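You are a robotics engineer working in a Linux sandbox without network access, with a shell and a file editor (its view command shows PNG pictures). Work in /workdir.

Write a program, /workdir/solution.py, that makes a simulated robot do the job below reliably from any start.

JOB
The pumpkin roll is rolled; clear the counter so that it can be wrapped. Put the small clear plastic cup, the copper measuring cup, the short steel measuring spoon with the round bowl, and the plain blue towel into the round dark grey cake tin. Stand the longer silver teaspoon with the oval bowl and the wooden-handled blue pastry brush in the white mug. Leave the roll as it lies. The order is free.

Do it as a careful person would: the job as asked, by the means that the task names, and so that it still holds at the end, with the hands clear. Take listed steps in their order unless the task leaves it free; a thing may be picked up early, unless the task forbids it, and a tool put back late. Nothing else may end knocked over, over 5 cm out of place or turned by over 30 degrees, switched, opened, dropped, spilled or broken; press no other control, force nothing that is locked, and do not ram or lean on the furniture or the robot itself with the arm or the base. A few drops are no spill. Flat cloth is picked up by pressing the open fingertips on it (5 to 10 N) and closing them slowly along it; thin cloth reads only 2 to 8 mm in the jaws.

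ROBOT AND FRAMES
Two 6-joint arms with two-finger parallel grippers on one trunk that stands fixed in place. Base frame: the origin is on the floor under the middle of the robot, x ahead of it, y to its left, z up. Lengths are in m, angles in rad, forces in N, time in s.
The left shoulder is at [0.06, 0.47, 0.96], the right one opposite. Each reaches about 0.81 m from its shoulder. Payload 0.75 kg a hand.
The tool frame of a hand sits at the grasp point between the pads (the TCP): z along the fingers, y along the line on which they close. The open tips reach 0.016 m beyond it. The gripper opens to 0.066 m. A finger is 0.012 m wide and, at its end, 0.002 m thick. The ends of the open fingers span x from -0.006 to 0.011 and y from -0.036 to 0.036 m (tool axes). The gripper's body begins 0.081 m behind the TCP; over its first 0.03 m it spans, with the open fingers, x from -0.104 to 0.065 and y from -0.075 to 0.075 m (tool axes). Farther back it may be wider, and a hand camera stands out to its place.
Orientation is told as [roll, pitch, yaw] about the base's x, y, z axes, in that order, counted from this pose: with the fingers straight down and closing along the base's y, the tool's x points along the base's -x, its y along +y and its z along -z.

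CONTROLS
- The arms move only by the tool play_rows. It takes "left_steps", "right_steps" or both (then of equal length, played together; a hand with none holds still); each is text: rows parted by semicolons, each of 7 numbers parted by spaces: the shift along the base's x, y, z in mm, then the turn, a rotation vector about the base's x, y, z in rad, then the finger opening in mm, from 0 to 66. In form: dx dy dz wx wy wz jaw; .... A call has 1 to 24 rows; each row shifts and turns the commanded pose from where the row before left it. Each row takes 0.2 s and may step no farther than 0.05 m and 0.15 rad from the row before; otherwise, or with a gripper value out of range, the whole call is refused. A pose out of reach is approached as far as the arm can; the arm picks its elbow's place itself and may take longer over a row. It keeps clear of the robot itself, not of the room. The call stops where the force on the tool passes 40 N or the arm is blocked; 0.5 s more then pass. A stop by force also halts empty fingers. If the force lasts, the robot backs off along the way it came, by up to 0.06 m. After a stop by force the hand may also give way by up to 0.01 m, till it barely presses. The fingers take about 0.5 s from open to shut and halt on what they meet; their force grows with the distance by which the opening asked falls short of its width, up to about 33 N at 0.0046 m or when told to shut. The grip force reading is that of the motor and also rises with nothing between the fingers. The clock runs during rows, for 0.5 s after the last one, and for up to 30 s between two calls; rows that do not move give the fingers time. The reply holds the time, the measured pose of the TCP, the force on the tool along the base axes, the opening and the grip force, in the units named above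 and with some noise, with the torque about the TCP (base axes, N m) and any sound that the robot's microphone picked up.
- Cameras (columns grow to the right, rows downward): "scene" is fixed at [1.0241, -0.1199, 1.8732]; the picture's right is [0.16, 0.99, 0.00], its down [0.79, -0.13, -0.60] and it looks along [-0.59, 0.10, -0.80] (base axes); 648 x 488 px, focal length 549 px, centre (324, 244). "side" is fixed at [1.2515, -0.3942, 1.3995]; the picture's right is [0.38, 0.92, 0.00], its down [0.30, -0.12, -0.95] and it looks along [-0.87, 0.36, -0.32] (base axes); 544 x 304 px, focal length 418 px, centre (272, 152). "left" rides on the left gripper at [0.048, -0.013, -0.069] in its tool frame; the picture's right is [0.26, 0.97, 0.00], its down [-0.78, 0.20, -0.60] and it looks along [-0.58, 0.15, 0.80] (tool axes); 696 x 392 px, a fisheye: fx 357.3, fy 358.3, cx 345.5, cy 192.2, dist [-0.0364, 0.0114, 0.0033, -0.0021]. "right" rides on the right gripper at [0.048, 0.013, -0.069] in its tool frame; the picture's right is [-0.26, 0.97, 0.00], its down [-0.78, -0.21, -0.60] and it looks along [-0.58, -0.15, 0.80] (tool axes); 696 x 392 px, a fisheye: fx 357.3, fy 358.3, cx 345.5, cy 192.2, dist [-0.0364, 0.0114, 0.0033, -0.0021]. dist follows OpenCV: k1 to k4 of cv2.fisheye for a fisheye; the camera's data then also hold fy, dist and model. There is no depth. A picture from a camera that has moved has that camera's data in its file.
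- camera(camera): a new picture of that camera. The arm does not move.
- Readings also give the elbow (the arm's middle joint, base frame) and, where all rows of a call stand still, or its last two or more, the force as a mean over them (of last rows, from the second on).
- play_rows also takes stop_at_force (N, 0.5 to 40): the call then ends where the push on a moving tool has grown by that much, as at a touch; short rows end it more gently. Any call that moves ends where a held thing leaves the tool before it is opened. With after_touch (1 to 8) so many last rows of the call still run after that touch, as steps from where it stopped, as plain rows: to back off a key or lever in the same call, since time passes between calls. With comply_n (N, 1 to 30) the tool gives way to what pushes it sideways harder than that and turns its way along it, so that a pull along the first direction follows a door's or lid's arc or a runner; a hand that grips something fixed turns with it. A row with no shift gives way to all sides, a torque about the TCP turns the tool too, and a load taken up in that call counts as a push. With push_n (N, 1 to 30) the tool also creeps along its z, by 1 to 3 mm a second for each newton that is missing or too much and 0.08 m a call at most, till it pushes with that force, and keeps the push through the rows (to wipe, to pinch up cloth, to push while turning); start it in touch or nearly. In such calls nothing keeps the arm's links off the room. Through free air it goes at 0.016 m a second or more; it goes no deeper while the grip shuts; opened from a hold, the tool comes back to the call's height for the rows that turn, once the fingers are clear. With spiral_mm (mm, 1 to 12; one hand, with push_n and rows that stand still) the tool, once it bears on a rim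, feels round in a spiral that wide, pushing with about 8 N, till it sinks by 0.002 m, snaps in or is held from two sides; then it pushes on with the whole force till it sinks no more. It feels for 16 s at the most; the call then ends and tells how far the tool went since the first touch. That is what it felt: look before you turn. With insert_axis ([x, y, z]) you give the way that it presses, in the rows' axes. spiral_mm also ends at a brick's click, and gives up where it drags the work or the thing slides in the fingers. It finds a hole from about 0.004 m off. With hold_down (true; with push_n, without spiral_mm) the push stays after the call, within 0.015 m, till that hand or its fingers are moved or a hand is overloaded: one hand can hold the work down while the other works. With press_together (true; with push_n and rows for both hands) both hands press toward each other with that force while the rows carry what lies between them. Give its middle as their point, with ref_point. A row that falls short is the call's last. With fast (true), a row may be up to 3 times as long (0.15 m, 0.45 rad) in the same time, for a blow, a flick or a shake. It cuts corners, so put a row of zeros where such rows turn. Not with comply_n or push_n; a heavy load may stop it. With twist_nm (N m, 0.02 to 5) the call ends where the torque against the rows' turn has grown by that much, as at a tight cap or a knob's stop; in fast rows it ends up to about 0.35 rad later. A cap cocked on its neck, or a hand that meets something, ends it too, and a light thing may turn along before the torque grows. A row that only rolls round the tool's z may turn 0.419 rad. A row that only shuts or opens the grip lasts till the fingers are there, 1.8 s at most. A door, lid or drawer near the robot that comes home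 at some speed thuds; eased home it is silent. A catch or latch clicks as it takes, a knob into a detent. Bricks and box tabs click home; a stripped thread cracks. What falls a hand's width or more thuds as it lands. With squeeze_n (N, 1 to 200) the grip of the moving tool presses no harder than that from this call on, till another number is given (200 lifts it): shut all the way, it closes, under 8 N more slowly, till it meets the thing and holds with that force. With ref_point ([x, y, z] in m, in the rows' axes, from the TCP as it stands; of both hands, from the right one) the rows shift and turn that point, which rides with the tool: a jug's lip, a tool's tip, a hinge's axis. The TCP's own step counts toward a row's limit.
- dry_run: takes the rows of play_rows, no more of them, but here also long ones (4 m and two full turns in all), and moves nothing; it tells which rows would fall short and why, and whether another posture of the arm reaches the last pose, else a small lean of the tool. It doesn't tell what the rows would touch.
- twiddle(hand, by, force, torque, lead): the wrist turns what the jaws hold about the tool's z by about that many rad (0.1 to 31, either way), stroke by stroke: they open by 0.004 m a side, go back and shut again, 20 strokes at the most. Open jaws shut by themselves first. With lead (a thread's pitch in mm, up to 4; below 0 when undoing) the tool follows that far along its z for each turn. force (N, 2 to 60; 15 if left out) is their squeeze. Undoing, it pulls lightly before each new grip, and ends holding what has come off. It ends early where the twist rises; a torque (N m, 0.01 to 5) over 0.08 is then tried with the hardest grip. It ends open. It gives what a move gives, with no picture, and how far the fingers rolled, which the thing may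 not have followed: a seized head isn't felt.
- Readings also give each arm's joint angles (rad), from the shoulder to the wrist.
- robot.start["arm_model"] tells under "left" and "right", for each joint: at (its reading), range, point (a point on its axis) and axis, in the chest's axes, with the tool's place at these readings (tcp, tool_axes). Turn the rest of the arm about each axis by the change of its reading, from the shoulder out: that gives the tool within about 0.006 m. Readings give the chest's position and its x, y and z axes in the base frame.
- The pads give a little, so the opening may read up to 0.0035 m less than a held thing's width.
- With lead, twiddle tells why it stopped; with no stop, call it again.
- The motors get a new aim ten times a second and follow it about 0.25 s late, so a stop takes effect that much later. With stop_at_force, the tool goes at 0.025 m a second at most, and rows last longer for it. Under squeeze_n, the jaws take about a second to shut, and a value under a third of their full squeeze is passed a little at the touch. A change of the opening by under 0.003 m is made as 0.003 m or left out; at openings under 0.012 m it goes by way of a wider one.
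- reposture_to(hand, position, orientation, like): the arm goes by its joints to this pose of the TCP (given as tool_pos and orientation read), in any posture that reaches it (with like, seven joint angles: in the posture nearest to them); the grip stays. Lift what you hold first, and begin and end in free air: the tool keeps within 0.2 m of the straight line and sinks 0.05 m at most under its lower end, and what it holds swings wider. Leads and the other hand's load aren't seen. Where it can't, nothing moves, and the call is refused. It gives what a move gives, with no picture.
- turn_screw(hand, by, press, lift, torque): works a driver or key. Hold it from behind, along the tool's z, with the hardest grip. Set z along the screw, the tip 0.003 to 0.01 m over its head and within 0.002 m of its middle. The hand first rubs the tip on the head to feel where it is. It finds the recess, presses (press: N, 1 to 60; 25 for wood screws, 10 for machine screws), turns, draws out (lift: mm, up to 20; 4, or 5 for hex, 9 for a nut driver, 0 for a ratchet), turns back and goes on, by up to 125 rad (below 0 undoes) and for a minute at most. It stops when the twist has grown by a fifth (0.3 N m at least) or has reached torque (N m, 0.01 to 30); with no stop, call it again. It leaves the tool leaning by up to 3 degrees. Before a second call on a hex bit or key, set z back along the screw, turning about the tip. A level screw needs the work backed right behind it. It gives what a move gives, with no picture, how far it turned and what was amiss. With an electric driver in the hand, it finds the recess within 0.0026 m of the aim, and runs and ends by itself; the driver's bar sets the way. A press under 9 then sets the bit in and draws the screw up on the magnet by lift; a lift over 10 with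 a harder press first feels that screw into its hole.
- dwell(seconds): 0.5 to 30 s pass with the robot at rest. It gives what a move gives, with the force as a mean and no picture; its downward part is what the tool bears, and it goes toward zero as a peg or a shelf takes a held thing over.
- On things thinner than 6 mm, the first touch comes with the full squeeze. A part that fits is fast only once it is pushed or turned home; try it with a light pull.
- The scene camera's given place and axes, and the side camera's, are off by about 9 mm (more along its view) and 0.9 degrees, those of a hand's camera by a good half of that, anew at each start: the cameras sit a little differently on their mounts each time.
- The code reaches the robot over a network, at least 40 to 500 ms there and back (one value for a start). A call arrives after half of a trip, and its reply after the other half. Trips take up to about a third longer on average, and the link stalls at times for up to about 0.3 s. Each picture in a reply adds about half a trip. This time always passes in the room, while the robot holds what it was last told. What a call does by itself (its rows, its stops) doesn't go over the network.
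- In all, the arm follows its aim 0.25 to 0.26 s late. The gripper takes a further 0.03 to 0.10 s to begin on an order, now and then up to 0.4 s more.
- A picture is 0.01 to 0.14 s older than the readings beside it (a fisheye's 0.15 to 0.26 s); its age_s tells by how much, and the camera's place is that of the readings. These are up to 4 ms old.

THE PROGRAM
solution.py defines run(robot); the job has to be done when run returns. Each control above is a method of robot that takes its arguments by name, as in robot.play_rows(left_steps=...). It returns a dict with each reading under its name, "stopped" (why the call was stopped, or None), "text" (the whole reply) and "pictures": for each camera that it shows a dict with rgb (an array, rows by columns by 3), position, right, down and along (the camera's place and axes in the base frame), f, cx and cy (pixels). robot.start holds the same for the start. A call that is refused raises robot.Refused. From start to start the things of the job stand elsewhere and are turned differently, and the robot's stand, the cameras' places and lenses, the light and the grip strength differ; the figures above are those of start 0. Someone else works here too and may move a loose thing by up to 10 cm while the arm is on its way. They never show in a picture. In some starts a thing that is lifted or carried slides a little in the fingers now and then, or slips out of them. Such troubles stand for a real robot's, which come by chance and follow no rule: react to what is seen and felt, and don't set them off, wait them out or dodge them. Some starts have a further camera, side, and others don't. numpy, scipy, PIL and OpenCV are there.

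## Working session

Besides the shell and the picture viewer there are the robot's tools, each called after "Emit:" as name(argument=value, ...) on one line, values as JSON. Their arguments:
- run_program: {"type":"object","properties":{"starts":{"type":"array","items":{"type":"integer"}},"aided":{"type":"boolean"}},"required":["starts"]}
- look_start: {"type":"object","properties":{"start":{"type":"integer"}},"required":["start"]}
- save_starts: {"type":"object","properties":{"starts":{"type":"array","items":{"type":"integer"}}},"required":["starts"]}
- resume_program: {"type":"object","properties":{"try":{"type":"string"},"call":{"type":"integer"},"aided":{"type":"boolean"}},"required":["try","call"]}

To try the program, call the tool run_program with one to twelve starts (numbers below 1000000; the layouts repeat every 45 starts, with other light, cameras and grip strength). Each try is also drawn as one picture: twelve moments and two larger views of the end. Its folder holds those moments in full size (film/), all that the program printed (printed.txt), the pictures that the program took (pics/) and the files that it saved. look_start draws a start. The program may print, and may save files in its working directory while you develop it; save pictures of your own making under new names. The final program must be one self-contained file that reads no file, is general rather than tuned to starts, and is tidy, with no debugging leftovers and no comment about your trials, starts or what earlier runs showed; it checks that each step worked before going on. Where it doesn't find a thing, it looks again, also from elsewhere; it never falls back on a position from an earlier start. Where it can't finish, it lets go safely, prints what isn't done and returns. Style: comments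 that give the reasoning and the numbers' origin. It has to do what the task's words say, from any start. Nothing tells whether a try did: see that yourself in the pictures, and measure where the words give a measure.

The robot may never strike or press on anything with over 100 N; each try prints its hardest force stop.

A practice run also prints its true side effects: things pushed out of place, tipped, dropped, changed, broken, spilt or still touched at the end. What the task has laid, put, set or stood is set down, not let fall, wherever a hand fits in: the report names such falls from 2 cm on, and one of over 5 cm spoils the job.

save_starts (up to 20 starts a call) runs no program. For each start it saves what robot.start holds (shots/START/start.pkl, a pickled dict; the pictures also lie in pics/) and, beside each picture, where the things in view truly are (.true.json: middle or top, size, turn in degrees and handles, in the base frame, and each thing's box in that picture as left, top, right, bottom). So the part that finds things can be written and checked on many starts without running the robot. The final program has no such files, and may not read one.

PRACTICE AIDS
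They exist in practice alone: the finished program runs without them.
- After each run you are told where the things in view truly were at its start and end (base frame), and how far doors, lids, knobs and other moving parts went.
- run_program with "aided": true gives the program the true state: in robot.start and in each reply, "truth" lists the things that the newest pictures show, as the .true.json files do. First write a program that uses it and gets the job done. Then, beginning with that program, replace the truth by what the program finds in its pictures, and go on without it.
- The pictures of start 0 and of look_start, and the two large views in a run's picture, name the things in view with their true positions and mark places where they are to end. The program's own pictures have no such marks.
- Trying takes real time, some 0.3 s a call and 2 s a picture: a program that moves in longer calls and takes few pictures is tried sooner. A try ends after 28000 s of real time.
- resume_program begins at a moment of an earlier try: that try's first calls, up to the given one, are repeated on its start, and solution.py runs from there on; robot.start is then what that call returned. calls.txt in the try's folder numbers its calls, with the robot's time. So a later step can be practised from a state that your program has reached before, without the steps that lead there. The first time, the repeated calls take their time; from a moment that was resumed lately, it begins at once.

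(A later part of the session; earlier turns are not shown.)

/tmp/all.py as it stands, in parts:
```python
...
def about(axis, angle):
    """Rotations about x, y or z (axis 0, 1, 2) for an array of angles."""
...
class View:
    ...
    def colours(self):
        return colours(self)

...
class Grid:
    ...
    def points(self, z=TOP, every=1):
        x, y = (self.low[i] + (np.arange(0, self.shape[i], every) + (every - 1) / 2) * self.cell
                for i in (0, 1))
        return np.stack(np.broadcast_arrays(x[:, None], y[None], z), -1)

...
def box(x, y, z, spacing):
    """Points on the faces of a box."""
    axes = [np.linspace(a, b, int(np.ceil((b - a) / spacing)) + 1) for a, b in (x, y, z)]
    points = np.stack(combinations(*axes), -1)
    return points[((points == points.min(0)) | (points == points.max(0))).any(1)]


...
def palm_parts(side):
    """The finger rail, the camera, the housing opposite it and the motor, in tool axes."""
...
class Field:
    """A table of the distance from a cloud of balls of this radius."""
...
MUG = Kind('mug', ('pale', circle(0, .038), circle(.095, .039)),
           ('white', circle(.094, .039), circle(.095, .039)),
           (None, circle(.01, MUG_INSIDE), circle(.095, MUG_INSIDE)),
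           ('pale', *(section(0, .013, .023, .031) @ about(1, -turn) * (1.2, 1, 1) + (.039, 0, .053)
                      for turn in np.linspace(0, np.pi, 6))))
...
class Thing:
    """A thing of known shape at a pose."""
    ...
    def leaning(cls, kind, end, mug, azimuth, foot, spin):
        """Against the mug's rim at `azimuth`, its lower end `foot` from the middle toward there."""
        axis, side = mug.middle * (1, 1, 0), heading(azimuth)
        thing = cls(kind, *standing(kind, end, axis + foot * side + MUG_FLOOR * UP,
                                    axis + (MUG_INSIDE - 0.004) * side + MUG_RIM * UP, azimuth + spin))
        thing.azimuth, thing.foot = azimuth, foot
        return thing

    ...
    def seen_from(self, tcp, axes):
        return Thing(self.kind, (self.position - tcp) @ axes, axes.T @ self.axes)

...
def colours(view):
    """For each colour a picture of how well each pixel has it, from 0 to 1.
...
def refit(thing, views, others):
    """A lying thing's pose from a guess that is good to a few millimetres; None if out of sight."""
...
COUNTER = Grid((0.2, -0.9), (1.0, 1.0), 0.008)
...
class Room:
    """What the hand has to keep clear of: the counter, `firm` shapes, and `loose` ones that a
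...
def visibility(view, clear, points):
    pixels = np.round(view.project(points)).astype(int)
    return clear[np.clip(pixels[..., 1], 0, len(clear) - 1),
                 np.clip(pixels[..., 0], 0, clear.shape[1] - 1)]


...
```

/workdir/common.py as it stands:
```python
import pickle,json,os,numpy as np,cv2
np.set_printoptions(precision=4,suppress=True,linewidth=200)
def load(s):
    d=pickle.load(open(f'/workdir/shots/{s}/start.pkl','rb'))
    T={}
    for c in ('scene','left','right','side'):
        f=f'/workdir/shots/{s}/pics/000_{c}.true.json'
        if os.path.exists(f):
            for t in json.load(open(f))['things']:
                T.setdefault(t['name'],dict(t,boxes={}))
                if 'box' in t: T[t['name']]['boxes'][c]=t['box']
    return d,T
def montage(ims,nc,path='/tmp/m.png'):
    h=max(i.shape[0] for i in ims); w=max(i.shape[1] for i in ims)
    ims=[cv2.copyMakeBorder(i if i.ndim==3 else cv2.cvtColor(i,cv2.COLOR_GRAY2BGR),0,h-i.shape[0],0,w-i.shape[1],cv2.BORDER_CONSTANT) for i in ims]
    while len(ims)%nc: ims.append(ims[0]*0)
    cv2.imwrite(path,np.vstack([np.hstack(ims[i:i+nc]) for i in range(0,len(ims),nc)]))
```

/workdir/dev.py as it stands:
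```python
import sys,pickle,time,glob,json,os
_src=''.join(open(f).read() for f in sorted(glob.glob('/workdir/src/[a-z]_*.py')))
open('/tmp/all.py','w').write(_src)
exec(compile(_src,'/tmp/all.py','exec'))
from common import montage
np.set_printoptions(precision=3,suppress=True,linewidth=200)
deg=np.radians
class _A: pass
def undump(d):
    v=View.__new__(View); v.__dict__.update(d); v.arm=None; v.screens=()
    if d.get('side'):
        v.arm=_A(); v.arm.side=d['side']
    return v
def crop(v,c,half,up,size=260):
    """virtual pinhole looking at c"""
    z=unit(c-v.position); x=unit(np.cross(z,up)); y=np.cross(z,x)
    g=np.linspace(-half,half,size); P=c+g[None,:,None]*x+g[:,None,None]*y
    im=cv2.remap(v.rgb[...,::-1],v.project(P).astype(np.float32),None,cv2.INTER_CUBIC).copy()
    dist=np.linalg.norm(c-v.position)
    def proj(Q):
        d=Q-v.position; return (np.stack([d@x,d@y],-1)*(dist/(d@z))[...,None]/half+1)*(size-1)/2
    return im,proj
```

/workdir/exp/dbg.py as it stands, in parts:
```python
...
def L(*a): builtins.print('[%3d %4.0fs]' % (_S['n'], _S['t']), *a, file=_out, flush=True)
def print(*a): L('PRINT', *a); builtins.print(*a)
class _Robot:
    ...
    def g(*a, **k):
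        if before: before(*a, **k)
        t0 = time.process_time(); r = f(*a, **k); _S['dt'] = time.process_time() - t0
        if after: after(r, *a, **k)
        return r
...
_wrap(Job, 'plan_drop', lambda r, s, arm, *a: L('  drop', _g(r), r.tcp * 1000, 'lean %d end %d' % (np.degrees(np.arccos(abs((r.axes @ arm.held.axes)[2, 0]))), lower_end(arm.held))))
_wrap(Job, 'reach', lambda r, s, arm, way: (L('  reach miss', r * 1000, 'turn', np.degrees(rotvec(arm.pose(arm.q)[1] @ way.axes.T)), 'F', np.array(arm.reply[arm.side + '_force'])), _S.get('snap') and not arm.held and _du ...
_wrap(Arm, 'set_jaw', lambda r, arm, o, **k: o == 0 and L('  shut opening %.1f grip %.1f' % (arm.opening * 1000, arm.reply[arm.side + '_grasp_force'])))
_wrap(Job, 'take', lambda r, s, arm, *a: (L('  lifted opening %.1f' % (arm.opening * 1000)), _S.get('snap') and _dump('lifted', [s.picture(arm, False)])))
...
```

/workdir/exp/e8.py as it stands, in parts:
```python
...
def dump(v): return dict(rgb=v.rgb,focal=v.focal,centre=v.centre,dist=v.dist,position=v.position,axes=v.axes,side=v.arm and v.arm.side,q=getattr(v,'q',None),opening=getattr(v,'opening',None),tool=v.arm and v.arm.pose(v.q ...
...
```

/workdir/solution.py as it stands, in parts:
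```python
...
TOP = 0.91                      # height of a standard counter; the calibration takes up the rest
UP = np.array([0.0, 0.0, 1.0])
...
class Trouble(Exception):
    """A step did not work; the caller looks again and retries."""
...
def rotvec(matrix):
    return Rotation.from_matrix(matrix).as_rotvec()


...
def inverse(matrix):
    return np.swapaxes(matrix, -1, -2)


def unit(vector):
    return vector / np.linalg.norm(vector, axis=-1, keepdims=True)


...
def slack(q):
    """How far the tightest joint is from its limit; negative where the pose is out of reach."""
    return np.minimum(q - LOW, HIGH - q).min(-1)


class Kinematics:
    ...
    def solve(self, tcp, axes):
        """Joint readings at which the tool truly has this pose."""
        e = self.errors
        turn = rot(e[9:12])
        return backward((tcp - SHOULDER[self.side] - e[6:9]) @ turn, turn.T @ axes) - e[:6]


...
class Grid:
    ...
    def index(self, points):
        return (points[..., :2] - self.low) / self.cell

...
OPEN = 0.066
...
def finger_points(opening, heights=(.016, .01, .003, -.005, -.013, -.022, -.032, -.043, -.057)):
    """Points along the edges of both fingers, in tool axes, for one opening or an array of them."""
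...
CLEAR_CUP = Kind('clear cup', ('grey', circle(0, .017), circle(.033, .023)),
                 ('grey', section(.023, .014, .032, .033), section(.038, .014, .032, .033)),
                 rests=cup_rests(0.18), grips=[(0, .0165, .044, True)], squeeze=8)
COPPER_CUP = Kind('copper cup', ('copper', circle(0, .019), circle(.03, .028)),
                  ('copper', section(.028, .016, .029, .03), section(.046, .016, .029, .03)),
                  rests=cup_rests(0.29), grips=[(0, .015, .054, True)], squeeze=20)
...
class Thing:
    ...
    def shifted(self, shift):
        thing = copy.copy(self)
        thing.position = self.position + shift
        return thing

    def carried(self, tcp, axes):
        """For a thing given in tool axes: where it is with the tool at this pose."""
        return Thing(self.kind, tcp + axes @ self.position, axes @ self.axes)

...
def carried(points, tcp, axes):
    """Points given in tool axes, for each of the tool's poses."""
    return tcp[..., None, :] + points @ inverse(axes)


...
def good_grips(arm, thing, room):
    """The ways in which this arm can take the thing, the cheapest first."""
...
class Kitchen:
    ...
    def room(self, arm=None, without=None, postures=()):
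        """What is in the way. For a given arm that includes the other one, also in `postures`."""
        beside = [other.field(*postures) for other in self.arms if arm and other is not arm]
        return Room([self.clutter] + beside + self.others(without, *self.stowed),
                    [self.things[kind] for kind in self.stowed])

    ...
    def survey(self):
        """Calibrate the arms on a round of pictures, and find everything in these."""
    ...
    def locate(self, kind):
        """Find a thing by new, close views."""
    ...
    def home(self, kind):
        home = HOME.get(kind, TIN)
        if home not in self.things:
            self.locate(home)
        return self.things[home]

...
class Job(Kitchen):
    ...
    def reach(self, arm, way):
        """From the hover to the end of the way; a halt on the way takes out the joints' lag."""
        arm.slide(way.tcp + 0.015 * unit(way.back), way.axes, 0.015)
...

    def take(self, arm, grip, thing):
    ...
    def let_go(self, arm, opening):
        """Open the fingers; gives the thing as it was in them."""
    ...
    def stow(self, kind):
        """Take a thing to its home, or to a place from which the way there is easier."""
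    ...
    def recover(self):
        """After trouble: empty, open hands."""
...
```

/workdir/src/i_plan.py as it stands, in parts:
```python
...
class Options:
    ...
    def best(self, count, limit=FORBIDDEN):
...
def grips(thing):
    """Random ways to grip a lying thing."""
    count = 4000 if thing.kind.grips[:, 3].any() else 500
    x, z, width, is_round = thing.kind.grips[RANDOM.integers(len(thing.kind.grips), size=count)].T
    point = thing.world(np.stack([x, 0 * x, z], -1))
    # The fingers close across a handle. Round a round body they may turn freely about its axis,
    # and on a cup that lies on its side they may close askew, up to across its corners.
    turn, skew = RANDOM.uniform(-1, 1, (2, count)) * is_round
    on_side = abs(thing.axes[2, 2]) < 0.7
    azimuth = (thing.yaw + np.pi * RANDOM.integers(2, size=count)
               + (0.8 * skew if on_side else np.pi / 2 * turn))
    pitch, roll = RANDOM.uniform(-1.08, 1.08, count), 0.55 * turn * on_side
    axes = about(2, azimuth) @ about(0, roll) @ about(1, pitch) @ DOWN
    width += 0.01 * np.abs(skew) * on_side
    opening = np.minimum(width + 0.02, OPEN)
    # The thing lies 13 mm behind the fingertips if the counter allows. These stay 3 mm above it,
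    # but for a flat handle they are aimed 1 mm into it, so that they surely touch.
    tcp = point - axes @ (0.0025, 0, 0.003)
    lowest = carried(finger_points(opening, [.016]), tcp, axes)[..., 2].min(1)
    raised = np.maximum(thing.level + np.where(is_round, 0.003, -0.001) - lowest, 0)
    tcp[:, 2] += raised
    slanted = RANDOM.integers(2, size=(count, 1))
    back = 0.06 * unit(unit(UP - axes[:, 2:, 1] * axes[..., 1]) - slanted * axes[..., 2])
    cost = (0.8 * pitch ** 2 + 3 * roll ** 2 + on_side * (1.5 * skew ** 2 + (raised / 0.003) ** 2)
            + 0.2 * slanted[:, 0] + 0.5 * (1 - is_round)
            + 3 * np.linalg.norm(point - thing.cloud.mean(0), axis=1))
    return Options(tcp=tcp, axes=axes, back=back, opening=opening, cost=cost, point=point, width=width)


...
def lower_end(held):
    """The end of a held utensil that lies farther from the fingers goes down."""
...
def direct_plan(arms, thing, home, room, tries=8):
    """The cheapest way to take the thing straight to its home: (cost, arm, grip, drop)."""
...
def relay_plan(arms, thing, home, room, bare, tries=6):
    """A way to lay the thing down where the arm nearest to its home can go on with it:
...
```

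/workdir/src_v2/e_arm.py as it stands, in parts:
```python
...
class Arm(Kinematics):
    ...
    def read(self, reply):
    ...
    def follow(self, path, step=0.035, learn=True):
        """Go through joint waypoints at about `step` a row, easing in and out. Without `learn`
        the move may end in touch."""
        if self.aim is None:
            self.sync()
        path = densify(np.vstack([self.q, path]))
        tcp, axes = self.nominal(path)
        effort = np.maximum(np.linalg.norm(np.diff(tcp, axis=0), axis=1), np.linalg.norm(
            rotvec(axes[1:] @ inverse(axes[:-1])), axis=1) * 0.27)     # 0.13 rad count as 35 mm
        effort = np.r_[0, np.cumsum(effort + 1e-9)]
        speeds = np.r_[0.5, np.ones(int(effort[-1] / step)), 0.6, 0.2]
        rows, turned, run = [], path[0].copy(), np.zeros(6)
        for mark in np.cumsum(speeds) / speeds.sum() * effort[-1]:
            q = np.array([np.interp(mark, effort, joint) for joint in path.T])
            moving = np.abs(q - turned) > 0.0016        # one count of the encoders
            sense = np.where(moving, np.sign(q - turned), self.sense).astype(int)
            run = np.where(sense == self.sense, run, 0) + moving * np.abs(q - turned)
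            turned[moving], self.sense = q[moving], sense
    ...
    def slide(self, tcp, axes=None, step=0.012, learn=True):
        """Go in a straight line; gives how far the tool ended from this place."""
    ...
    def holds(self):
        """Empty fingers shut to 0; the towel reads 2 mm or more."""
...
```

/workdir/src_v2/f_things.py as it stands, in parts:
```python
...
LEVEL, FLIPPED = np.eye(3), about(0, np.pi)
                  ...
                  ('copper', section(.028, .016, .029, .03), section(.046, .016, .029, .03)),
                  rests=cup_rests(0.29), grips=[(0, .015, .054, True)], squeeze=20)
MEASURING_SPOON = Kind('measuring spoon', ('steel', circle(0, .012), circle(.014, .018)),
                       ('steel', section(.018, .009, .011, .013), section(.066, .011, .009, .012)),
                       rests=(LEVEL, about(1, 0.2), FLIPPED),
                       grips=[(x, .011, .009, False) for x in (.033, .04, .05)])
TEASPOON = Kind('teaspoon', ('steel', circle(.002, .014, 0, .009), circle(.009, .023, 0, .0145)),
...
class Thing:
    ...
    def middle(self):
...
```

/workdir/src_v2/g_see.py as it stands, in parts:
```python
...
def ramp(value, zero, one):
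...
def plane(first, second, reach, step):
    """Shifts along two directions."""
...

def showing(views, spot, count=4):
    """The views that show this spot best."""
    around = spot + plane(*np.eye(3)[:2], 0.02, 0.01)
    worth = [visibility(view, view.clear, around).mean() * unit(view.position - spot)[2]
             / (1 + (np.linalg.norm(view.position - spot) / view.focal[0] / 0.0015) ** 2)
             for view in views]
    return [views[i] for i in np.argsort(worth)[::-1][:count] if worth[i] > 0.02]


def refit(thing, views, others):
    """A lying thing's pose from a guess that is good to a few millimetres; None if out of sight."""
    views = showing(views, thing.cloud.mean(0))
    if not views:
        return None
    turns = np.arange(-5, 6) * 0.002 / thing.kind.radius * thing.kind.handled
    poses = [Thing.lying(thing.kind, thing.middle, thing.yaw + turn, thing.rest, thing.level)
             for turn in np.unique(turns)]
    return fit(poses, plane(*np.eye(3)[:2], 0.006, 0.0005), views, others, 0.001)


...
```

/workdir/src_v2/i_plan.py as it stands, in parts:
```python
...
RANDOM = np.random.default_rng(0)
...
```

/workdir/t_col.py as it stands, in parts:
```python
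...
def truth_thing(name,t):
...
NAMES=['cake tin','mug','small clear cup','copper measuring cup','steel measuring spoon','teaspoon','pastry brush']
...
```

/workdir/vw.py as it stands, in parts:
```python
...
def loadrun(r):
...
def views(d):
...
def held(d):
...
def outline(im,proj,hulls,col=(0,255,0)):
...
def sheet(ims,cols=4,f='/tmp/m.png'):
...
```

```bash
cd /workdir && python - <<'E'
s=open('src/e_arm.py').read()
old=s[s.index("        effort = np.maximum(np.linalg.norm(np.diff(tcp"):s.index("        effort = np.r_[0")]
new='''        turns = np.c_[np.linalg.norm(rotvec(axes[1:] @ inverse(axes[:-1])), axis=1), np.diff(path, axis=0)]
        # 0.13 rad of the tool or of a joint count as 35 mm.
        effort = np.maximum(np.linalg.norm(np.diff(tcp, axis=0), axis=1), 0.27 * np.abs(turns).max(1))
'''
s=s.replace(old,new)
open('src/e_arm.py','w').write(s)
E
cat > exp/e9.py <<'E'

def run(robot):
    job = _S['job'] = Job(_Robot(robot)); _S['snap'] = False
    job.survey(); pickle.dump([a.errors for a in job.arms], open('errors.pkl', 'wb'))
    kind = COPPER_CUP; arm = job.arms[0]
    job.stow(CLEAR_CUP)
    job.locate(kind); home = job.things[kind]
    trials = [(t, z, u, s) for t in (40, 58) for z, u, s in ((-1, 0, 20), (-1, 0, 6), (-1, 0, 33), (4, 0, 6), (4, 0, 20), (4, -4, 10), (4, 4, 10), (9, 0, 6), (9, 0, 20))]
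    for tilt, z, u, sq in trials:
        try:
            if kind in job.lost or kind not in job.things: job.locate(kind)
            thing = job.things[kind]; room = job.room(without=kind)
            o = good_grips(arm, thing, room)
            t = np.degrees(np.arccos(-o.axes[:, 2, 2])); g = o[np.argmin(o.cost + np.abs(t - tilt) / 3)]
            tips = carried(finger_points(g.opening, [.016]), g.tcp, g.axes); w = np.exp(-(tips[:, 2] - tips[:, 2].min()) / .001)
            c = w @ tips / w.sum(); shift = thing.middle - c + u / 1000 * unit(g.axes[:, 2] * (1, 1, 0)); shift[2] = TOP + z / 1000 - tips[:, 2].min()
            g.tcp = g.tcp + shift; kind.squeeze = sq; g.back = UP * .05; g.q = arm.solve(g.tcp + np.array([0, .15, .35, .65, 1])[:, None] * g.back, g.axes)
            L('TRIAL tilt %d z %d u %d sq %d slack %.2f' % (t[np.argmin(o.cost + np.abs(t - tilt) / 3)], z, u, sq, slack(g.q).min()))
            job.take(arm, g, thing)
            ops = [arm.opening]
            arm.read(job.robot.dwell(seconds=4)); ops.append(arm.opening)
            q = arm.q.copy(); arm.follow([q - (0, .1, 0, 0, 0, 0)]); arm.follow([q]); ops.append(arm.opening)
            arm.read(job.robot.dwell(seconds=8)); ops.append(arm.opening)
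            L('RESULT', np.array(ops) * 1000, 'grip', arm.reply['left_grasp_force'])
            if not arm.holds(): raise Trouble('lost')
            th = arm.held.carried(g.tcp, g.axes); d = (home.middle - th.middle) * (1, 1, 0)
            way = copy.copy(g); way.tcp = g.tcp + d + .001 * UP
            job.reach(arm, way); job.let_go(arm, OPEN); job.lost.discard(kind); job.things[kind] = thing.shifted((home.middle - thing.middle))
            arm.slide(way.tcp + way.back, way.axes)
        except Trouble as e:
            L('RESULT fail', e); job.recover(); job.lost.add(kind)
    pickle.dump(_D, open('data.pkl', 'wb'))
E
cat src/[a-z]_*.py exp/dbg.py exp/e9.py > solution.py; sed -i 's/> 170/> 260/' solution.py; python -m pyflakes solution.py
```

```text
python3.13: No module named pyflakes
```

Emit:
run_program(starts=[0], aided=true)

```text
start 0: the program ran to its end; ended at 820 s after 410 calls; force stops 0; side effects: none; picture: runs/015_start0/film.png
truly, at the start (base frame, m): small clear cup middle [0.595, 0.117, 0.936], turned 132.0 degrees; cake tin middle [0.505, 0.3, 0.947], turned 90.0 degrees; copper measuring cup middle [0.618, 0.079, 0.925], turned 78.0 degrees; steel measuring spoon middle [0.5, 0.134, 0.917], turned 90.0 degrees; plain tea towel middle [0.519, 0.51, 0.912], its own corners [[0.621, 0.429, 0.91], [0.622, 0.435, 0.912], [0.614, 0.433, 0.914], [0.612, 0.431, 0.916]], 26% lying open; teaspoon middle [0.4, 0.08, 0.917], turned -180.0 degrees; mug middle [0.61, -0.032, 0.957], turned -171.0 degrees; pastry brush middle [0.43, 0.01, 0.916], turned 180.0 degrees; dial middle [0.56, -0.31, 0.958], turned to 0.0 degrees (shut 0.0, open 355.0); kitchen timer middle [0.56, -0.31, 0.927], turned 100.0 degrees; stand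 mixer speed dial middle [0.625, -0.667, 1.198], turned to 0.0 degrees (shut 0.0, open 120.0); kitchen scale middle [0.64, -0.46, 0.919], turned 90.0 degrees; left sink cover middle [0.62, 0.307, 0.903], turned 90.0 degrees
truly, at the end (base frame, m): small clear cup middle [0.535, 0.261, 0.94], turned 114.0 degrees; cake tin middle [0.505, 0.3, 0.947], turned 90.0 degrees; copper measuring cup middle [0.62, 0.077, 0.925], turned 78.0 degrees; steel measuring spoon middle [0.5, 0.134, 0.917], turned 90.0 degrees; plain tea towel middle [0.519, 0.51, 0.912], its own corners [[0.621, 0.429, 0.91], [0.622, 0.435, 0.912], [0.614, 0.433, 0.914], [0.612, 0.431, 0.916]], 26% lying open; teaspoon middle [0.4, 0.08, 0.917], turned -180.0 degrees; mug middle [0.61, -0.032, 0.957], turned -171.0 degrees; pastry brush middle [0.43, 0.01, 0.916], turned 180.0 degrees; left sink cover middle [0.62, 0.307, 0.903], turned 90.0 degrees; dial middle [0.56, -0.31, 0.958], turned to 0.0 degrees (shut 0.0, open 355.0); pill vial cap middle [0.75, -0.25, 0.984], turned 90.0 degrees; red pill vial middle [0.75, -0.25, 0.949], turned 90.0 degrees; dark sugared towel middle [0.963, -0.033, 0.918], its own corners [[1.006, -0.168, 0.918], [1.142, 0.172, 0.914], [0.811, 0.2, 0.914], [0.911, -0.093, 0.918]], 73% lying open; kitchen timer middle [0.56, -0.31, 0.927], turned 100.0 degrees; water bottle middle [0.85, -0.25, 1.009], turned 90.0 degrees; water bottle cap middle [0.85, -0.25, 1.105], turned 90.0 degrees
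truly, parts that move: dial turns from 0 (shut) to 355 (open) degrees: 0 at the start, 0 to 0 on the way, 0 at the end; stand mixer speed dial turns from 0 (shut) to 120 (open) degrees: 0 at the start, 0 to 0 on the way, 0 at the end; kitchen scale tare button slides from 0 (shut) to 2 (open) mm: -0 at the start, -0 to -0 on the way, -0 at the end
```

```bash
cd /workdir && grep "TRIAL\|RESULT\|shut\|reach miss" runs/015_start0/out.txt | sed 's/turn.*F/F/; s/  */ /g; s/\[[ 0-9]*s\] //' | cut -c1-110 | awk '/TRIAL/{printf "\n"} {printf "%s | ", $0}' | sed 's/reach miss/m/g; s/shut opening/o/; s/the left arm stopped: //' | cut -c1-230
```

```text
m [-0.8 -0.5 0.8] F [-3.5 2.7 3.5] | o 46.0 grip 8.8 | m [-0.1 -0.3 0.3] F [1. 0.7 6.5] | 
TRIAL tilt 39 z -1 u 0 sq 20 slack 0.32 | RESULT fail someone has moved the copper cup | 
TRIAL tilt 60 z -1 u 0 sq 6 slack 0.05 | m [0.9 1.5 2.3] F [-9.4 4.8 3.7] | o 55.1 grip 6.6 | RESULT [55.1 55.1 55.1 55.1] grip 6.7 | m [-13.2 -9.9 1.8] F [-0.7 -0.1 7. ] | 
TRIAL tilt 39 z -1 u 0 sq 33 slack 0.33 | RESULT fail someone has moved the copper cup | 
TRIAL tilt 39 z 4 u 0 sq 6 slack 0.36 | m [ 0. 0.1 -2.4] F [ 3.3 -2.4 5.6] | o 55.5 grip 5.2 | RESULT [55.5 55.5 55.5 55.5] grip 3.9 | m [-0.1 0.4 -1.1] F [ 1. -1.1 5.2] | 
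TRIAL tilt 40 z 4 u 0 sq 20 slack 0.17 | m [ 1. -0.1 2.1] F [ 2.2 -1.2 5.1] | o 52.8 grip 19.8 | RESULT fail stopped in row 6 (left hand): the held thing left the tool; the commanded po | 
TRIAL tilt 39 z 4 u -4 sq 10 slack 0.34 | m [-0.1 -0.3 1. ] F [ 1.8 -2.6 5.7] | o 54.0 grip 9.4 | RESULT fail stopped in row 4 (left hand): the held thing left the tool; the commanded po | 
TRIAL tilt 39 z 4 u 4 sq 10 slack 0.26 | m [-0.4 -0.7 -1.5] F [ 1.6 -3.2 5.6] | o 55.1 grip 8.4 | RESULT [52.8 52.8 52.8 52.8] grip 8.2 | m [-0. -0.8 0.3] F [-5.8 3.4 4. ] | 
TRIAL tilt 40 z 9 u 0 sq 6 slack 0.30 | m [-1. -1.3 0.2] F [ 3.2 -1.4 6.2] | o 52.4 grip 4.3 | RESULT fail stopped in row 4 (left hand): the held thing left the tool; the commanded po | 
TRIAL tilt 39 z 9 u 0 sq 20 slack 0.27 | m [-0.5 -0.1 2. ] F [ 2.1 -0.8 5.9] | o 50.2 grip 18.2 | RESULT fail stopped in row 6 (left hand): the held thing left the tool; the commanded po | 
TRIAL tilt 57 z -1 u 0 sq 20 slack 0.24 | RESULT fail someone has moved the mug | 
TRIAL tilt 57 z -1 u 0 sq 6 slack 0.26 | m [-0.3 -1. 1.5] F [-3.2 2.4 5.9] | o 54.3 grip 8.0 | RESULT [54.3 54.3 54.3 54.3] grip 8.4 | m [0.4 0.1 1.3] F [ 1.5 -1.1 4.5] | 
TRIAL tilt 56 z -1 u 0 sq 33 slack 0.27 | m [0.5 0.4 3.2] F [ 2.7 -0.4 5.1] | o 53.6 grip 33.0 | RESULT [53.6 53.6 53.6 53.6] grip 32.3 | m [1.8 1.3 2.5] F [ 7. -2.6 5.7] | 
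TRIAL tilt 57 z 4 u 0 sq 6 slack 0.25 | m [ 0.1 1. -1.3] F [-1.1 0.2 5.2] | o 54.0 grip 7.9 | RESULT [54. 54. 54. 54.] grip 7.7 | m [-1.4 -1.6 -2.2] F [-10.2 3.9 2.9] | 
TRIAL tilt 55 z 4 u 0 sq 20 slack 0.21 | m [-0.6 -0.8 0.1] F [0. 2.1 4.4] | o 53.6 grip 18.8 | RESULT fail stopped in row 7 (left hand): the held thing left the tool; the commanded po | 
TRIAL tilt 57 z 4 u -4 sq 10 slack 0.25 | m [ 0.1 0.5 -0.3] F [-1.5 1.6 4.6] | o 53.6 grip 7.2 | RESULT fail stopped in row 5 (left hand): the held thing left the tool; the commanded po | 
TRIAL tilt 56 z 4 u 4 sq 10 slack 0.26 | m [ 0.8 0.2 -0.3] F [2.4 0.2 6.6] | o 54.0 grip 7.6 | RESULT [52.8 52.8 52.8 52.8] grip 7.8 | m [-0.6 -0.6 0.8] F [ 2.5 -1. 6. ] | 
TRIAL tilt 55 z 9 u 0 sq 6 slack 0.29 | m [1. 1. 0.1] F [2.1 0.3 4.9] | o 51.3 grip 11.6 | RESULT fail stopped in row 4 (left hand): the held thing left the tool; the commanded po | 
TRIAL tilt 56 z 9 u 0 sq 20 slack 0.26 | m [ 0.1 -0.2 0.7] F [3.2 0.1 6.1] | o 51.3 grip 17.9 | RESULT [40.7 40.7 40.7 40.7] grip 17.2 | m [ 2.4 -1.3 14.6] F [ 5.9 -1.2 12.9] | 
```

```bash
cd /workdir && grep -B1 "someone has moved" runs/015_start0/out.txt | cut -c1-200; grep "search . copper" runs/015_start0/out.txt | head -4 | cut -c1-200;  grep "check 2" runs/015_start0/out.txt | cut -c1-170 | tail -12
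```

```text
[ 87  181s]   search 2 copper cup [693.5  44.  925. ] yaw 338 rest 0 sc 0.37 seen 1.28 [] TRUE@87 [701.  51. 925.] {'yaw': 78.0, 'tilt': 180} 0s
[ 87  181s] RESULT fail someone has moved the copper cup
--
[119  255s]   search 2 copper cup [597.   62.5 925. ] yaw 329 rest 0 sc 0.42 seen 0.75 [] TRUE@119 [605.  69. 925.] {'yaw': 75.0, 'tilt': 180} 0s
[119  255s] RESULT fail someone has moved the copper cup
--
[252  507s]   search 2 mug [622.5 -27.5 957.5] yaw 135 rest 0 sc 0.14 seen 1.08 ['0.07', '0.04'] TRUE@252 [610. -32. 957.] {'yaw': -171.0, 'tilt': 0} 0s
[252  507s] RESULT fail someone has moved the mug
[ 82  174s]   search 3 copper cup [611.  71. 925.] yaw 77 rest 0 sc 0.60 seen 2.16 [] TRUE@82 [618.  79. 925.] {'yaw': 78.0, 'tilt': 180} 0s
[ 87  181s]   search 2 copper cup [693.5  44.  925. ] yaw 338 rest 0 sc 0.37 seen 1.28 [] TRUE@87 [701.  51. 925.] {'yaw': 78.0, 'tilt': 180} 0s
[ 89  186s]   search 1 copper cup [708.   37.5 932.5] yaw 348 rest 5 sc 0.33 seen 0.41 ['0.17', '0.14'] TRUE@89 [701.  51. 925.] {'yaw': 78.0, 'tilt': 180} 1s
[ 97  204s]   search 3 copper cup [694.   43.5 925. ] yaw 79 rest 0 sc 0.55 seen 2.16 [] TRUE@97 [701.  51. 925.] {'yaw': 78.0, 'tilt': 180} 1s
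[193  395s]   check 2 cake :0.25/0.21/4 mug:0.41/0.40/3 pastr:0.40/0.35/4 teasp:0.31/0.24/3 measu:x coppe:0.48/0.66/2
[210  429s]   check 2 cake :0.25/0.21/4 mug:0.41/0.40/2 pastr:0.40/0.35/4 teasp:0.30/0.24/3 measu:0.12/0.03/4 coppe:0.44/0.74/4
[231  467s]   check 2 cake :0.26/0.19/4 mug:0.24/0.95/1 pastr:0.40/0.35/4 teasp:0.31/0.33/3 measu:0.13/0.02/6 coppe:0.49/0.71/1
[252  507s]   check 2 cake :x mug:0.10/0.99/2 pastr:0.40/0.35/4 teasp:0.33/0.34/3 measu:0.21/0.09/2 coppe:0.50/0.51/0
[267  537s]   check 2 cake :x pastr:0.40/0.35/4 teasp:0.33/0.34/3 measu:0.20/0.08/2 coppe:0.51/0.51/0
[284  571s]   check 2 cake :x pastr:0.40/0.35/4 teasp:0.33/0.34/3 measu:0.21/0.08/2 coppe:0.50/0.49/1
[301  605s]   check 2 cake :x pastr:0.40/0.35/4 teasp:0.33/0.34/3 measu:0.20/0.08/2 coppe:0.51/0.45/3
[318  639s]   check 2 cake :x pastr:0.40/0.35/4 teasp:0.33/0.34/3 measu:0.22/0.10/2 coppe:0.49/0.45/2
[339  678s]   check 2 cake :x pastr:0.40/0.35/4 teasp:0.33/0.34/3 measu:0.15/0.05/2 coppe:0.47/0.41/1
[360  718s]   check 2 cake :0.27/0.17/4 pastr:0.40/0.35/4 teasp:0.32/0.33/3 measu:0.22/0.08/4 coppe:0.45/0.48/0
[377  752s]   check 2 cake :x pastr:0.40/0.35/4 teasp:0.33/0.34/3 measu:0.19/0.06/2 coppe:0.49/0.50/1
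[398  790s]   check 2 cake :x pastr:0.40/0.35/4 teasp:0.33/0.34/3 measu:0.20/0.07/2 coppe:0.49/0.46/1
```

```bash
cd /workdir && python - <<'E'
from vw import *
D=loadrun('015_start0'); ims=[]
for d in D:
    if d['tag']=='check' and d['n'] in (231,252):
        T={k:thing(t) for k,t in d['things'].items()}
        v=views(d)[0]; im=v.rgb[...,::-1].copy(); outline(im,v.project,T['mug'].hulls); ims+= [im, cv2.cvtColor(np.uint8(v.colours['pale']*255*(.3+.7*v.clear)),cv2.COLOR_GRAY2BGR)]
        for v in views(d):
            r=refit(T['mug'],[v],[t for k,t in T.items() if k!='mug']); print(d['n'],v.side,r and (r.score,r.seen))
sheet([cv2.resize(i,None,fx=.8,fy=.8) for i in ims],2)
E
```

```text
231 left (np.float64(0.17900657618668314), np.float64(0.5650962610920037))
231 None (np.float64(0.4100567043395668), np.float64(0.4042535497372991))
252 left (np.float64(-0.06936649794635989), np.float64(0.5905592183935162))
252 None (np.float64(0.40857603679449017), np.float64(0.4042535497372991))
```

View /tmp/m.png

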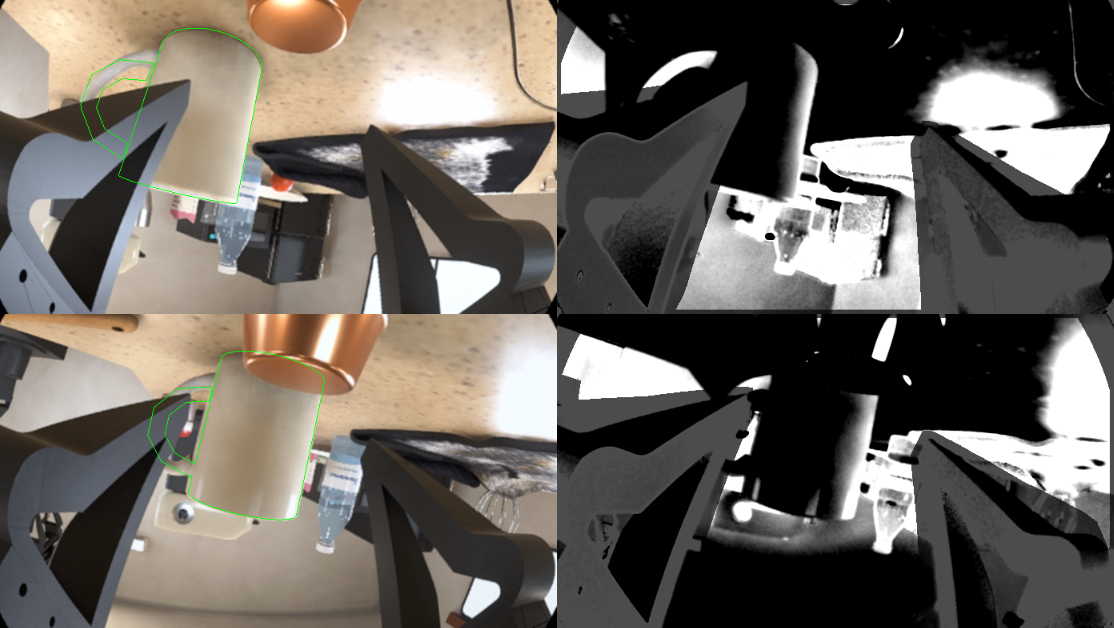

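```bash
cd /workdir && python - <<'E'
s=open('src/g_see.py').read()
old=s[s.index("def showing("):s.index("def refit(")]
new='''def showing(views, spot, count=4):
    """The views that show this spot best. Under 20 degrees of elevation they are of no use: the
    room is then behind a thing, and its walls mirror the counter."""
    around = spot + plane(*np.eye(3)[:2], 0.02, 0.01)
    worth = [visibility(view, view.clear, around).mean() * ramp(unit(view.position - spot)[2], 0.35, 1)
             / (1 + (np.linalg.norm(view.position - spot) / view.focal[0] / 0.0015) ** 2)
             for view in views]
    return [views[i] for i in np.argsort(worth)[::-1][:count] if worth[i] > 0.02]


'''
s=s.replace(old,new)
open('src/g_see.py','w').write(s)

s=open('src/f_things.py').read()
s=s.replace("rests=(LEVEL, about(1, 0.2), FLIPPED),\n                       grips=[(x, .011","rests=(LEVEL, FLIPPED), grips=[(x, .011")
s=s.replace("grips=[(0, .015, .054, True)], squeeze=20)","grips=[(0, .015, .054, True)], squeeze=12)")
open('src/f_things.py','w').write(s)

s=open('src/i_plan.py').read()
old=s[s.index("    # The thing lies 13 mm behind"):s.index("    slanted = RANDOM")]
new='''    # The thing lies 13 mm behind the fingertips if the counter allows. Beside a round body these
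    # stay 3 mm above it, but beside a flat handle they are aimed into it, so that they surely touch.
    tcp = point - axes @ (0.0025, 0, 0.003)
    tips = carried(finger_points(opening, [.016]), tcp, axes)
    lowest = tips[..., 2].min(1)
    raised = np.maximum(thing.level + np.where(is_round, 0.003, -0.001) - lowest, 0)
    tcp[:, 2] += raised
    if is_round.any() and thing.axes[2, 2] < -0.7:
        # A cup that is upside down narrows upward and squirts out of the pads, unless they bear
        # on its very rim: the tips' lowest corners go down on the counter, just past its middle.
        weight = np.exp((lowest[:, None] - tips[..., 2]) / 0.001)[..., None]
        corner = (tips * weight).sum(1) / weight.sum(1)
        tcp += point - corner + 0.003 * axes[..., 2]
        tcp[:, 2] = point[:, 2] - axes[:, 2] @ (0.0025, 0, 0.003) + thing.level - 0.002 - lowest
'''
s=s.replace(old,new)
open('src/i_plan.py','w').write(s)
E
grep -n "def grips" -A45 src/i_plan.py | sed -n 14,45p
```

```text
79-    width += 0.01 * np.abs(skew) * on_side
80-    opening = np.minimum(width + 0.02, OPEN)
81-    # The thing lies 13 mm behind the fingertips if the counter allows. Beside a round body these
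82-    # stay 3 mm above it, but beside a flat handle they are aimed into it, so that they surely touch.
83-    tcp = point - axes @ (0.0025, 0, 0.003)
84-    tips = carried(finger_points(opening, [.016]), tcp, axes)
85-    lowest = tips[..., 2].min(1)
86-    raised = np.maximum(thing.level + np.where(is_round, 0.003, -0.001) - lowest, 0)
87-    tcp[:, 2] += raised
88-    if is_round.any() and thing.axes[2, 2] < -0.7:
89-        # A cup that is upside down narrows upward and squirts out of the pads, unless they bear
90-        # on its very rim: the tips' lowest corners go down on the counter, just past its middle.
91-        weight = np.exp((lowest[:, None] - tips[..., 2]) / 0.001)[..., None]
92-        corner = (tips * weight).sum(1) / weight.sum(1)
93-        tcp += point - corner + 0.003 * axes[..., 2]
94-        tcp[:, 2] = point[:, 2] - axes[:, 2] @ (0.0025, 0, 0.003) + thing.level - 0.002 - lowest
95-    slanted = RANDOM.integers(2, size=(count, 1))
96-    back = 0.06 * unit(unit(UP - axes[:, 2:, 1] * axes[..., 1]) - slanted * axes[..., 2])
97-    cost = (0.8 * pitch ** 2 + 3 * roll ** 2 + on_side * (1.5 * skew ** 2 + (raised / 0.003) ** 2)
98-            + 0.2 * slanted[:, 0] + 0.5 * (1 - is_round)
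99-            + 3 * np.linalg.norm(point - thing.cloud.mean(0), axis=1))
100-    return Options(tcp=tcp, axes=axes, back=back, opening=opening, cost=cost, point=point, width=width)
101-
102-
103-def good_grips(arm, thing, room):
104-    """The ways in which this arm can take the thing, the cheapest first."""
105-    options = appraise(arm, grips(thing), room, count=300)
106-    # The open fingers must not come down on the thing itself.
107-    fingers = carried(finger_points(options.opening)[:, None], *arm.pose(options.q[:, :3]))
108-    options.cost += crowding(Room([thing]).least(fingers), 0.003, 0.002)
109-    return options.best(len(options))
110-
```

```bash
cd /workdir && python - <<'E'
s=open('src/i_plan.py').read()
old=s[s.index("    tcp[:, 2] += raised\n    if is_round.any()"):s.index("    slanted = RANDOM")]
new='''    if is_round.any() and thing.axes[2, 2] < -0.7:
        # A cup that is upside down narrows upward and squirts out of the pads, unless they bear
        # on its very rim: the tips' lowest corners go down on the counter, just past its middle.
        weight = np.exp((lowest[:, None] - tips[..., 2]) / 0.001)[..., None]
        tcp += (point - (tips * weight).sum(1) / weight.sum(1) + 0.003 * axes[..., 2]) * (1, 1, 0)
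        raised = thing.level - 0.002 - lowest
    tcp[:, 2] += raised
'''
s=s.replace(old,new)
open('src/i_plan.py','w').write(s)
E
cat > t_plan.py <<'E'
from t_col import *
from common import load
class FakeArm(Kinematics):
    def __init__(s,side): super().__init__(side); s.palm=np.vstack(palm_parts(side)); s.opening=OPEN
class FakeCounter:
    def __init__(s,T):
        d=np.array(T['cake tin']['centre'])-(.505,.3,0); p=COUNTER.points()-d
        x,y=p[...,0],p[...,1]
        s.bare=(x>np.interp(y,[-.15,0.0],[.52,.345])+.016)&(x<.76)&(y>-.26)&(y<.2)
        s.cloud=np.vstack([box((.53,.59),(-.34,-.28),(.91,.96),.01),box((.725,.775),(-.275,-.225),(.91,.99),.01),box((.815,.885),(-.285,-.215),(.91,1.11),.01),box((.4,.66),(.63,.73),(.91,.99),.01)])+d*(1,1,0)
def tl(g): return np.degrees(np.arccos(-g.axes[2,2]))
def describe(g,th): return 't%d x%d'%(tl(g),1000*(g.point-th.position)@th.axes[:,0])
ORD={'c':'small clear cup','k':'copper measuring cup','s':'steel measuring spoon','t':'teaspoon','b':'pastry brush'}
if __name__=='__main__':
  arms=[FakeArm('left'),FakeArm('right')]
  for s in map(int,sys.argv[2:]):
    d,T=load(s); W={n:truth_thing(n,T[n]) for n in NAMES}; C=FakeCounter(T); extra=[]; o='%2d'%s; t0=time.time()
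    if sys.argv[1][0] in 'tb': o+=' mug %.2f %.2f'%tuple(W['mug'].middle[:2]); [W.pop(ORD[k]) for k in 'cks']
    for key in sys.argv[1]:
        n=ORD[key]; th=W.pop(n); home=W['mug' if key in 'tb' else 'cake tin']
        room=Room([*W.values(),Field(C.cloud,.008)],extra)
        cost,arm,g,w=direct_plan(arms,th,home,room); o+=' | %s %.1f '%(key,cost)
        if arm: o+=arm.side[0]+' '+describe(g,th)
        if cost>float(os.environ.get("TH",8)):
            c2,a2,g2,target=relay_plan(arms,th,home,room,C.bare); o+=' REL %.1f'%c2
            if a2 and c2+1<cost:
                o+=' %s>'%a2.side[0]; th=target; cost,arm,g,w=direct_plan(arms,th,home,room)
                if arm: o+=arm.side[0]+' '+describe(g,th)
        if arm:
            held=th.seen_from(g.tcp,g.axes); put=held.carried(w.tcp,w.axes)
            if home.kind is MUG:
                e=lower_end(held); u=put.axes[:,0]*e
                extra.append(Thing.leaning(th.kind,e,home,np.arctan2(u[1],u[0]),-.03,0))
            else: extra.append(put)
        else: W[n]=th
    print(o,'%.0fs'%(time.time()-t0),flush=True)
E
export OMP_NUM_THREADS=1; (python t_plan.py cks $(seq 0 2 38) > /tmp/a.txt &  python t_plan.py skc $(seq 0 2 38) > /tmp/b.txt; wait); paste /tmp/a.txt /tmp/b.txt | cut -c1-200
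```

```text
 0 | c 5.7 l t24 x0 | k 4.0 l t40 x0 | s 4.1 l t2 x33 4s	 0 | s 2.8 l t4 x33 | k 6.4 l t44 x0 | c 7.3 l t27 x0 3s
 2 | c 7.1 l t41 x0 | k 5.3 l t48 x0 | s 6.2 l t16 x33 2s	 2 | s 6.4 l t18 x33 | k inf  REL inf | c 9.0 l t42 x0 REL 9.5 14s
 4 | c 3.9 l t11 x0 | k 3.7 l t23 x0 | s 3.9 l t8 x40 6s	 4 | s 2.5 l t2 x33 | k 4.8 l t21 x0 | c 4.6 l t8 x0 5s
 6 | c 11.5 l t41 x0 REL 11.8 | k 6.4 l t51 x0 | s 7.5 l t23 x33 9s	 6 | s 7.8 l t24 x33 | k inf  REL 9.5 r>l t13 x0 | c 19.3 l t51 x0 REL 9.8 r>l t36 x0 27s
 8 | c 4.1 l t15 x0 | k 3.6 l t37 x0 | s 4.0 l t3 x33 4s	 8 | s 2.6 l t3 x33 | k 5.2 l t26 x0 | c 5.2 l t16 x0 3s
10 | c 7.8 l t38 x0 | k 5.5 l t47 x0 | s 6.6 l t23 x33 3s	10 | s 6.0 l t17 x33 | k 9.1 l t51 x0 REL 13.0 | c 8.7 l t41 x0 REL 12.2 20s
12 | c 5.5 l t26 x0 | k 4.3 l t45 x0 | s 4.0 l t2 x33 3s	12 | s 2.8 l t3 x33 | k 6.5 l t40 x0 | c 6.7 l t26 x0 3s
14 | c 5.1 l t18 x0 | k 3.9 l t38 x0 | s 4.3 l t1 x33 5s	14 | s 2.6 l t2 x33 | k 6.1 l t30 x0 | c 5.3 l t23 x0 2s
16 | c 7.6 l t30 x0 | k 4.3 l t45 x0 | s 4.9 l t12 x32 4s	16 | s 4.1 l t11 x32 | k 7.6 l t51 x0 | c 10.0 l t36 x0 REL 11.6 14s
18 | c 5.1 l t23 x0 | k 4.0 l t39 x0 | s 3.8 l t0 x32 3s	18 | s 2.9 l t0 x40 | k 6.2 l t40 x0 | c 6.4 l t22 x0 4s
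20 | c 5.9 l t19 x0 | k 4.0 l t39 x0 | s 3.7 l t1 x32 4s	20 | s 2.7 l t6 x32 | k 6.1 l t42 x0 | c 5.6 l t21 x0 4s
22 | c 10.3 l t43 x0 REL 11.7 | k 9.4 l t55 x0 REL 16.1 | s inf  REL inf 20s	22 | s inf  REL inf | k inf  REL inf | c 13.1 l t44 x0 REL 13.9 13s
24 | c 4.8 l t22 x0 | k 3.9 l t41 x0 | s 3.8 l t2 x33 5s	24 | s 2.4 l t9 x40 | k 6.3 l t43 x0 | c 6.0 l t19 x0 4s
26 | c 6.2 l t34 x0 | k 4.8 l t47 x0 | s 4.6 l t15 x32 2s	26 | s 4.4 l t10 x32 | k 8.6 l t45 x0 REL 11.1 | c 8.9 l t40 x0 REL 10.7 26s
28 | c 5.6 l t22 x0 | k 4.0 l t39 x0 | s 4.8 l t2 x33 3s	28 | s 2.8 l t3 x33 | k 6.5 l t41 x0 | c 7.8 l t25 x0 3s
30 | c 6.9 l t28 x0 | k 4.2 l t42 x0 | s 4.8 l t8 x33 3s	30 | s 3.5 l t9 x33 | k 7.4 l t51 x0 | c 7.8 l t31 x0 2s
32 | c 5.2 l t17 x0 | k 3.8 l t39 x0 | s 3.6 l t1 x33 5s	32 | s 2.7 l t0 x33 | k 6.0 l t32 x0 | c 5.4 l t26 x0 2s
34 | c 10.1 l t48 x0 REL 10.0 | k 5.4 l t45 x0 | s 6.7 l t19 x33 10s	34 | s 6.6 l t19 x33 | k inf  REL inf | c 8.5 l t31 x0 REL 10.3 11s
36 | c 9.6 l t36 x0 REL 16.9 | k 5.1 l t47 x0 | s 6.6 l t24 x33 7s	36 | s 6.2 l t18 x33 | k 10.6 l t49 x0 REL 11.9 | c 9.7 l t37 x0 REL 11.6 21s
38 | c 5.8 l t22 x0 | k 3.8 l t40 x0 | s 4.9 l t1 x32 4s	38 | s 2.7 l t3 x32 | k 6.3 l t43 x0 | c 5.8 l t24 x0 3s
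```

```bash
cd /workdir && export OMP_NUM_THREADS=1; python t_plan.py cks $(seq 1 2 39) > /tmp/a.txt; (python t_plan.py tb $(seq 0 2 38) > /tmp/c.txt &  python t_plan.py tb $(seq 1 2 39) > /tmp/d.txt; wait) ; grep "REL\|inf" /tmp/a.txt; sort -n /tmp/c.txt /tmp/d.txt | cut -c1-150
```

```text
13 | c 8.2 l t46 x0 REL 10.3 | k 4.8 l t43 x0 | s 4.8 l t11 x32 9s
15 | c 7.1 l t42 x0 | k 7.1 l t50 x0 | s inf  REL 7.8 r>l t27 x33 13s
19 | c 13.6 l t47 x0 REL 5.2 r>l t27 x0 | k 6.1 l t51 x0 | s 7.6 l t19 x33 10s
21 | c inf  REL inf | k inf  REL inf | s inf  REL inf 9s
29 | c 8.5 l t44 x0 REL 12.6 | k 5.9 l t52 x0 | s inf  REL 7.8 r>l t30 x40 20s
 0 mug 0.63 -0.03 | t 4.7 l t6 x80 | b 8.9 r t32 x54 REL 10.4 6s
 1 mug 0.59 -0.16 | t inf  REL 5.7 l>r t46 x89 | b 8.1 r t28 x54 REL 12.6 10s
 2 mug 0.63 -0.07 | t inf  REL 5.6 l>r t37 x80 | b 10.2 r t37 x54 REL 13.8 8s
 3 mug 0.59 -0.12 | t 5.0 l t15 x80 | b 8.3 r t16 x54 REL 12.5 7s
 4 mug 0.58 -0.08 | t 2.5 l t14 x100 | b 11.8 l t17 x95 REL 15.0 5s
 5 mug 0.54 -0.17 | t 1.7 r t9 x89 | b 7.7 r t24 x54 5s
 6 mug 0.65 -0.20 | t inf  REL inf | b 3.1 r t5 x94 10s
 7 mug 0.49 -0.22 | t inf  REL 6.5 r>r t28 x100 | b 7.3 r t4 x54 10s
 8 mug 0.57 -0.14 | t 4.4 l t10 x89 | b 8.0 r t44 x54 REL 11.8 8s
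 9 mug 0.58 -0.15 | t 5.0 l t34 x89 | b 8.0 r t21 x54 REL 9.2 11s
10 mug 0.66 -0.12 | t inf  REL 6.0 l>r t45 x90 | b 9.7 r t36 x54 REL 15.7 6s
11 mug 0.61 -0.12 | t 7.5 l t16 x80 | b 11.5 r t36 x95 REL 17.4 6s
12 mug 0.65 -0.09 | t inf  REL 4.7 l>r t42 x79 | b 12.1 r t39 x55 REL 13.7 10s
13 mug 0.65 -0.16 | t inf  REL 7.8 r>r t31 x100 | b 8.0 r t11 x54 REL 9.2 13s
14 mug 0.55 -0.04 | t 2.4 l t13 x90 | b 7.2 l t29 x54 5s
15 mug 0.58 -0.20 | t 2.2 r t1 x80 | b 8.1 r t22 x54 REL 8.6 10s
16 mug 0.55 -0.13 | t inf  REL inf | b 2.7 r t9 x54 8s
17 mug 0.58 -0.17 | t 10.6 l t25 x80 REL 3.7 l>r t23 x79 | b 7.6 r t33 x55 10s
18 mug 0.55 -0.26 | t inf  REL 5.3 r>r t0 x80 | b 7.6 r t29 x54 16s
19 mug 0.53 -0.25 | t 2.2 r t7 x80 | b 8.1 r t22 x44 REL 8.7 10s
20 mug 0.52 -0.22 | t inf  REL 9.8 r> | b 2.8 r t0 x54 10s
21 mug 0.73 -0.20 | t 3.0 r t29 x80 | b 11.1 r t37 x54 REL 12.6 6s
22 mug 0.64 -0.20 | t inf  REL inf | b 3.6 r t25 x54 4s
23 mug 0.57 -0.04 | t 3.1 l t18 x80 | b 7.6 l t25 x54 4s
24 mug 0.57 -0.10 | t 5.0 l t0 x80 | b 9.1 l t8 x54 REL 16.7 4s
25 mug 0.58 -0.08 | t 3.8 l t5 x79 | b 8.9 r t17 x54 REL 11.9 8s
26 mug 0.54 -0.14 | t inf  REL 13.1 r> | b 2.8 r t12 x55 7s
27 mug 0.58 0.01 | t 2.7 l t1 x80 | b 7.3 l t19 x54 4s
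28 mug 0.61 -0.20 | t inf  REL inf | b 3.7 r t41 x55 5s
29 mug 0.64 -0.22 | t inf  REL 4.5 r>r t0 x80 | b 8.0 r t22 x54 12s
30 mug 0.66 -0.08 | t inf  REL 7.8 l>l t32 x100 | b 13.0 l t31 x54 REL inf 5s
31 mug 0.52 -0.14 | t 4.8 l t7 x80 | b 7.8 r t2 x54 5s
32 mug 0.55 -0.02 | t 2.6 l t10 x80 | b 7.2 l t23 x54 4s
33 mug 0.57 -0.24 | t inf  REL 7.5 r>r t30 x100 | b 6.8 r t19 x54 12s
34 mug 0.67 -0.11 | t inf  REL inf | b 4.2 r t38 x55 2s
35 mug 0.60 -0.13 | t 2.5 r t34 x90 | b 7.5 r t24 x54 4s
36 mug 0.67 -0.07 | t inf  REL 9.9 l>r t37 x90 | b 12.3 r t38 x54 REL 16.2 6s
37 mug 0.64 -0.21 | t inf  REL inf | b 3.3 r t12 x54 9s
38 mug 0.54 -0.23 | t inf  REL 8.3 r>r t28 x100 | b 7.6 r t18 x44 11s
39 mug 0.54 -0.19 | t 4.0 l t32 x89 | b 8.5 r t25 x44 REL 9.4 10s
```

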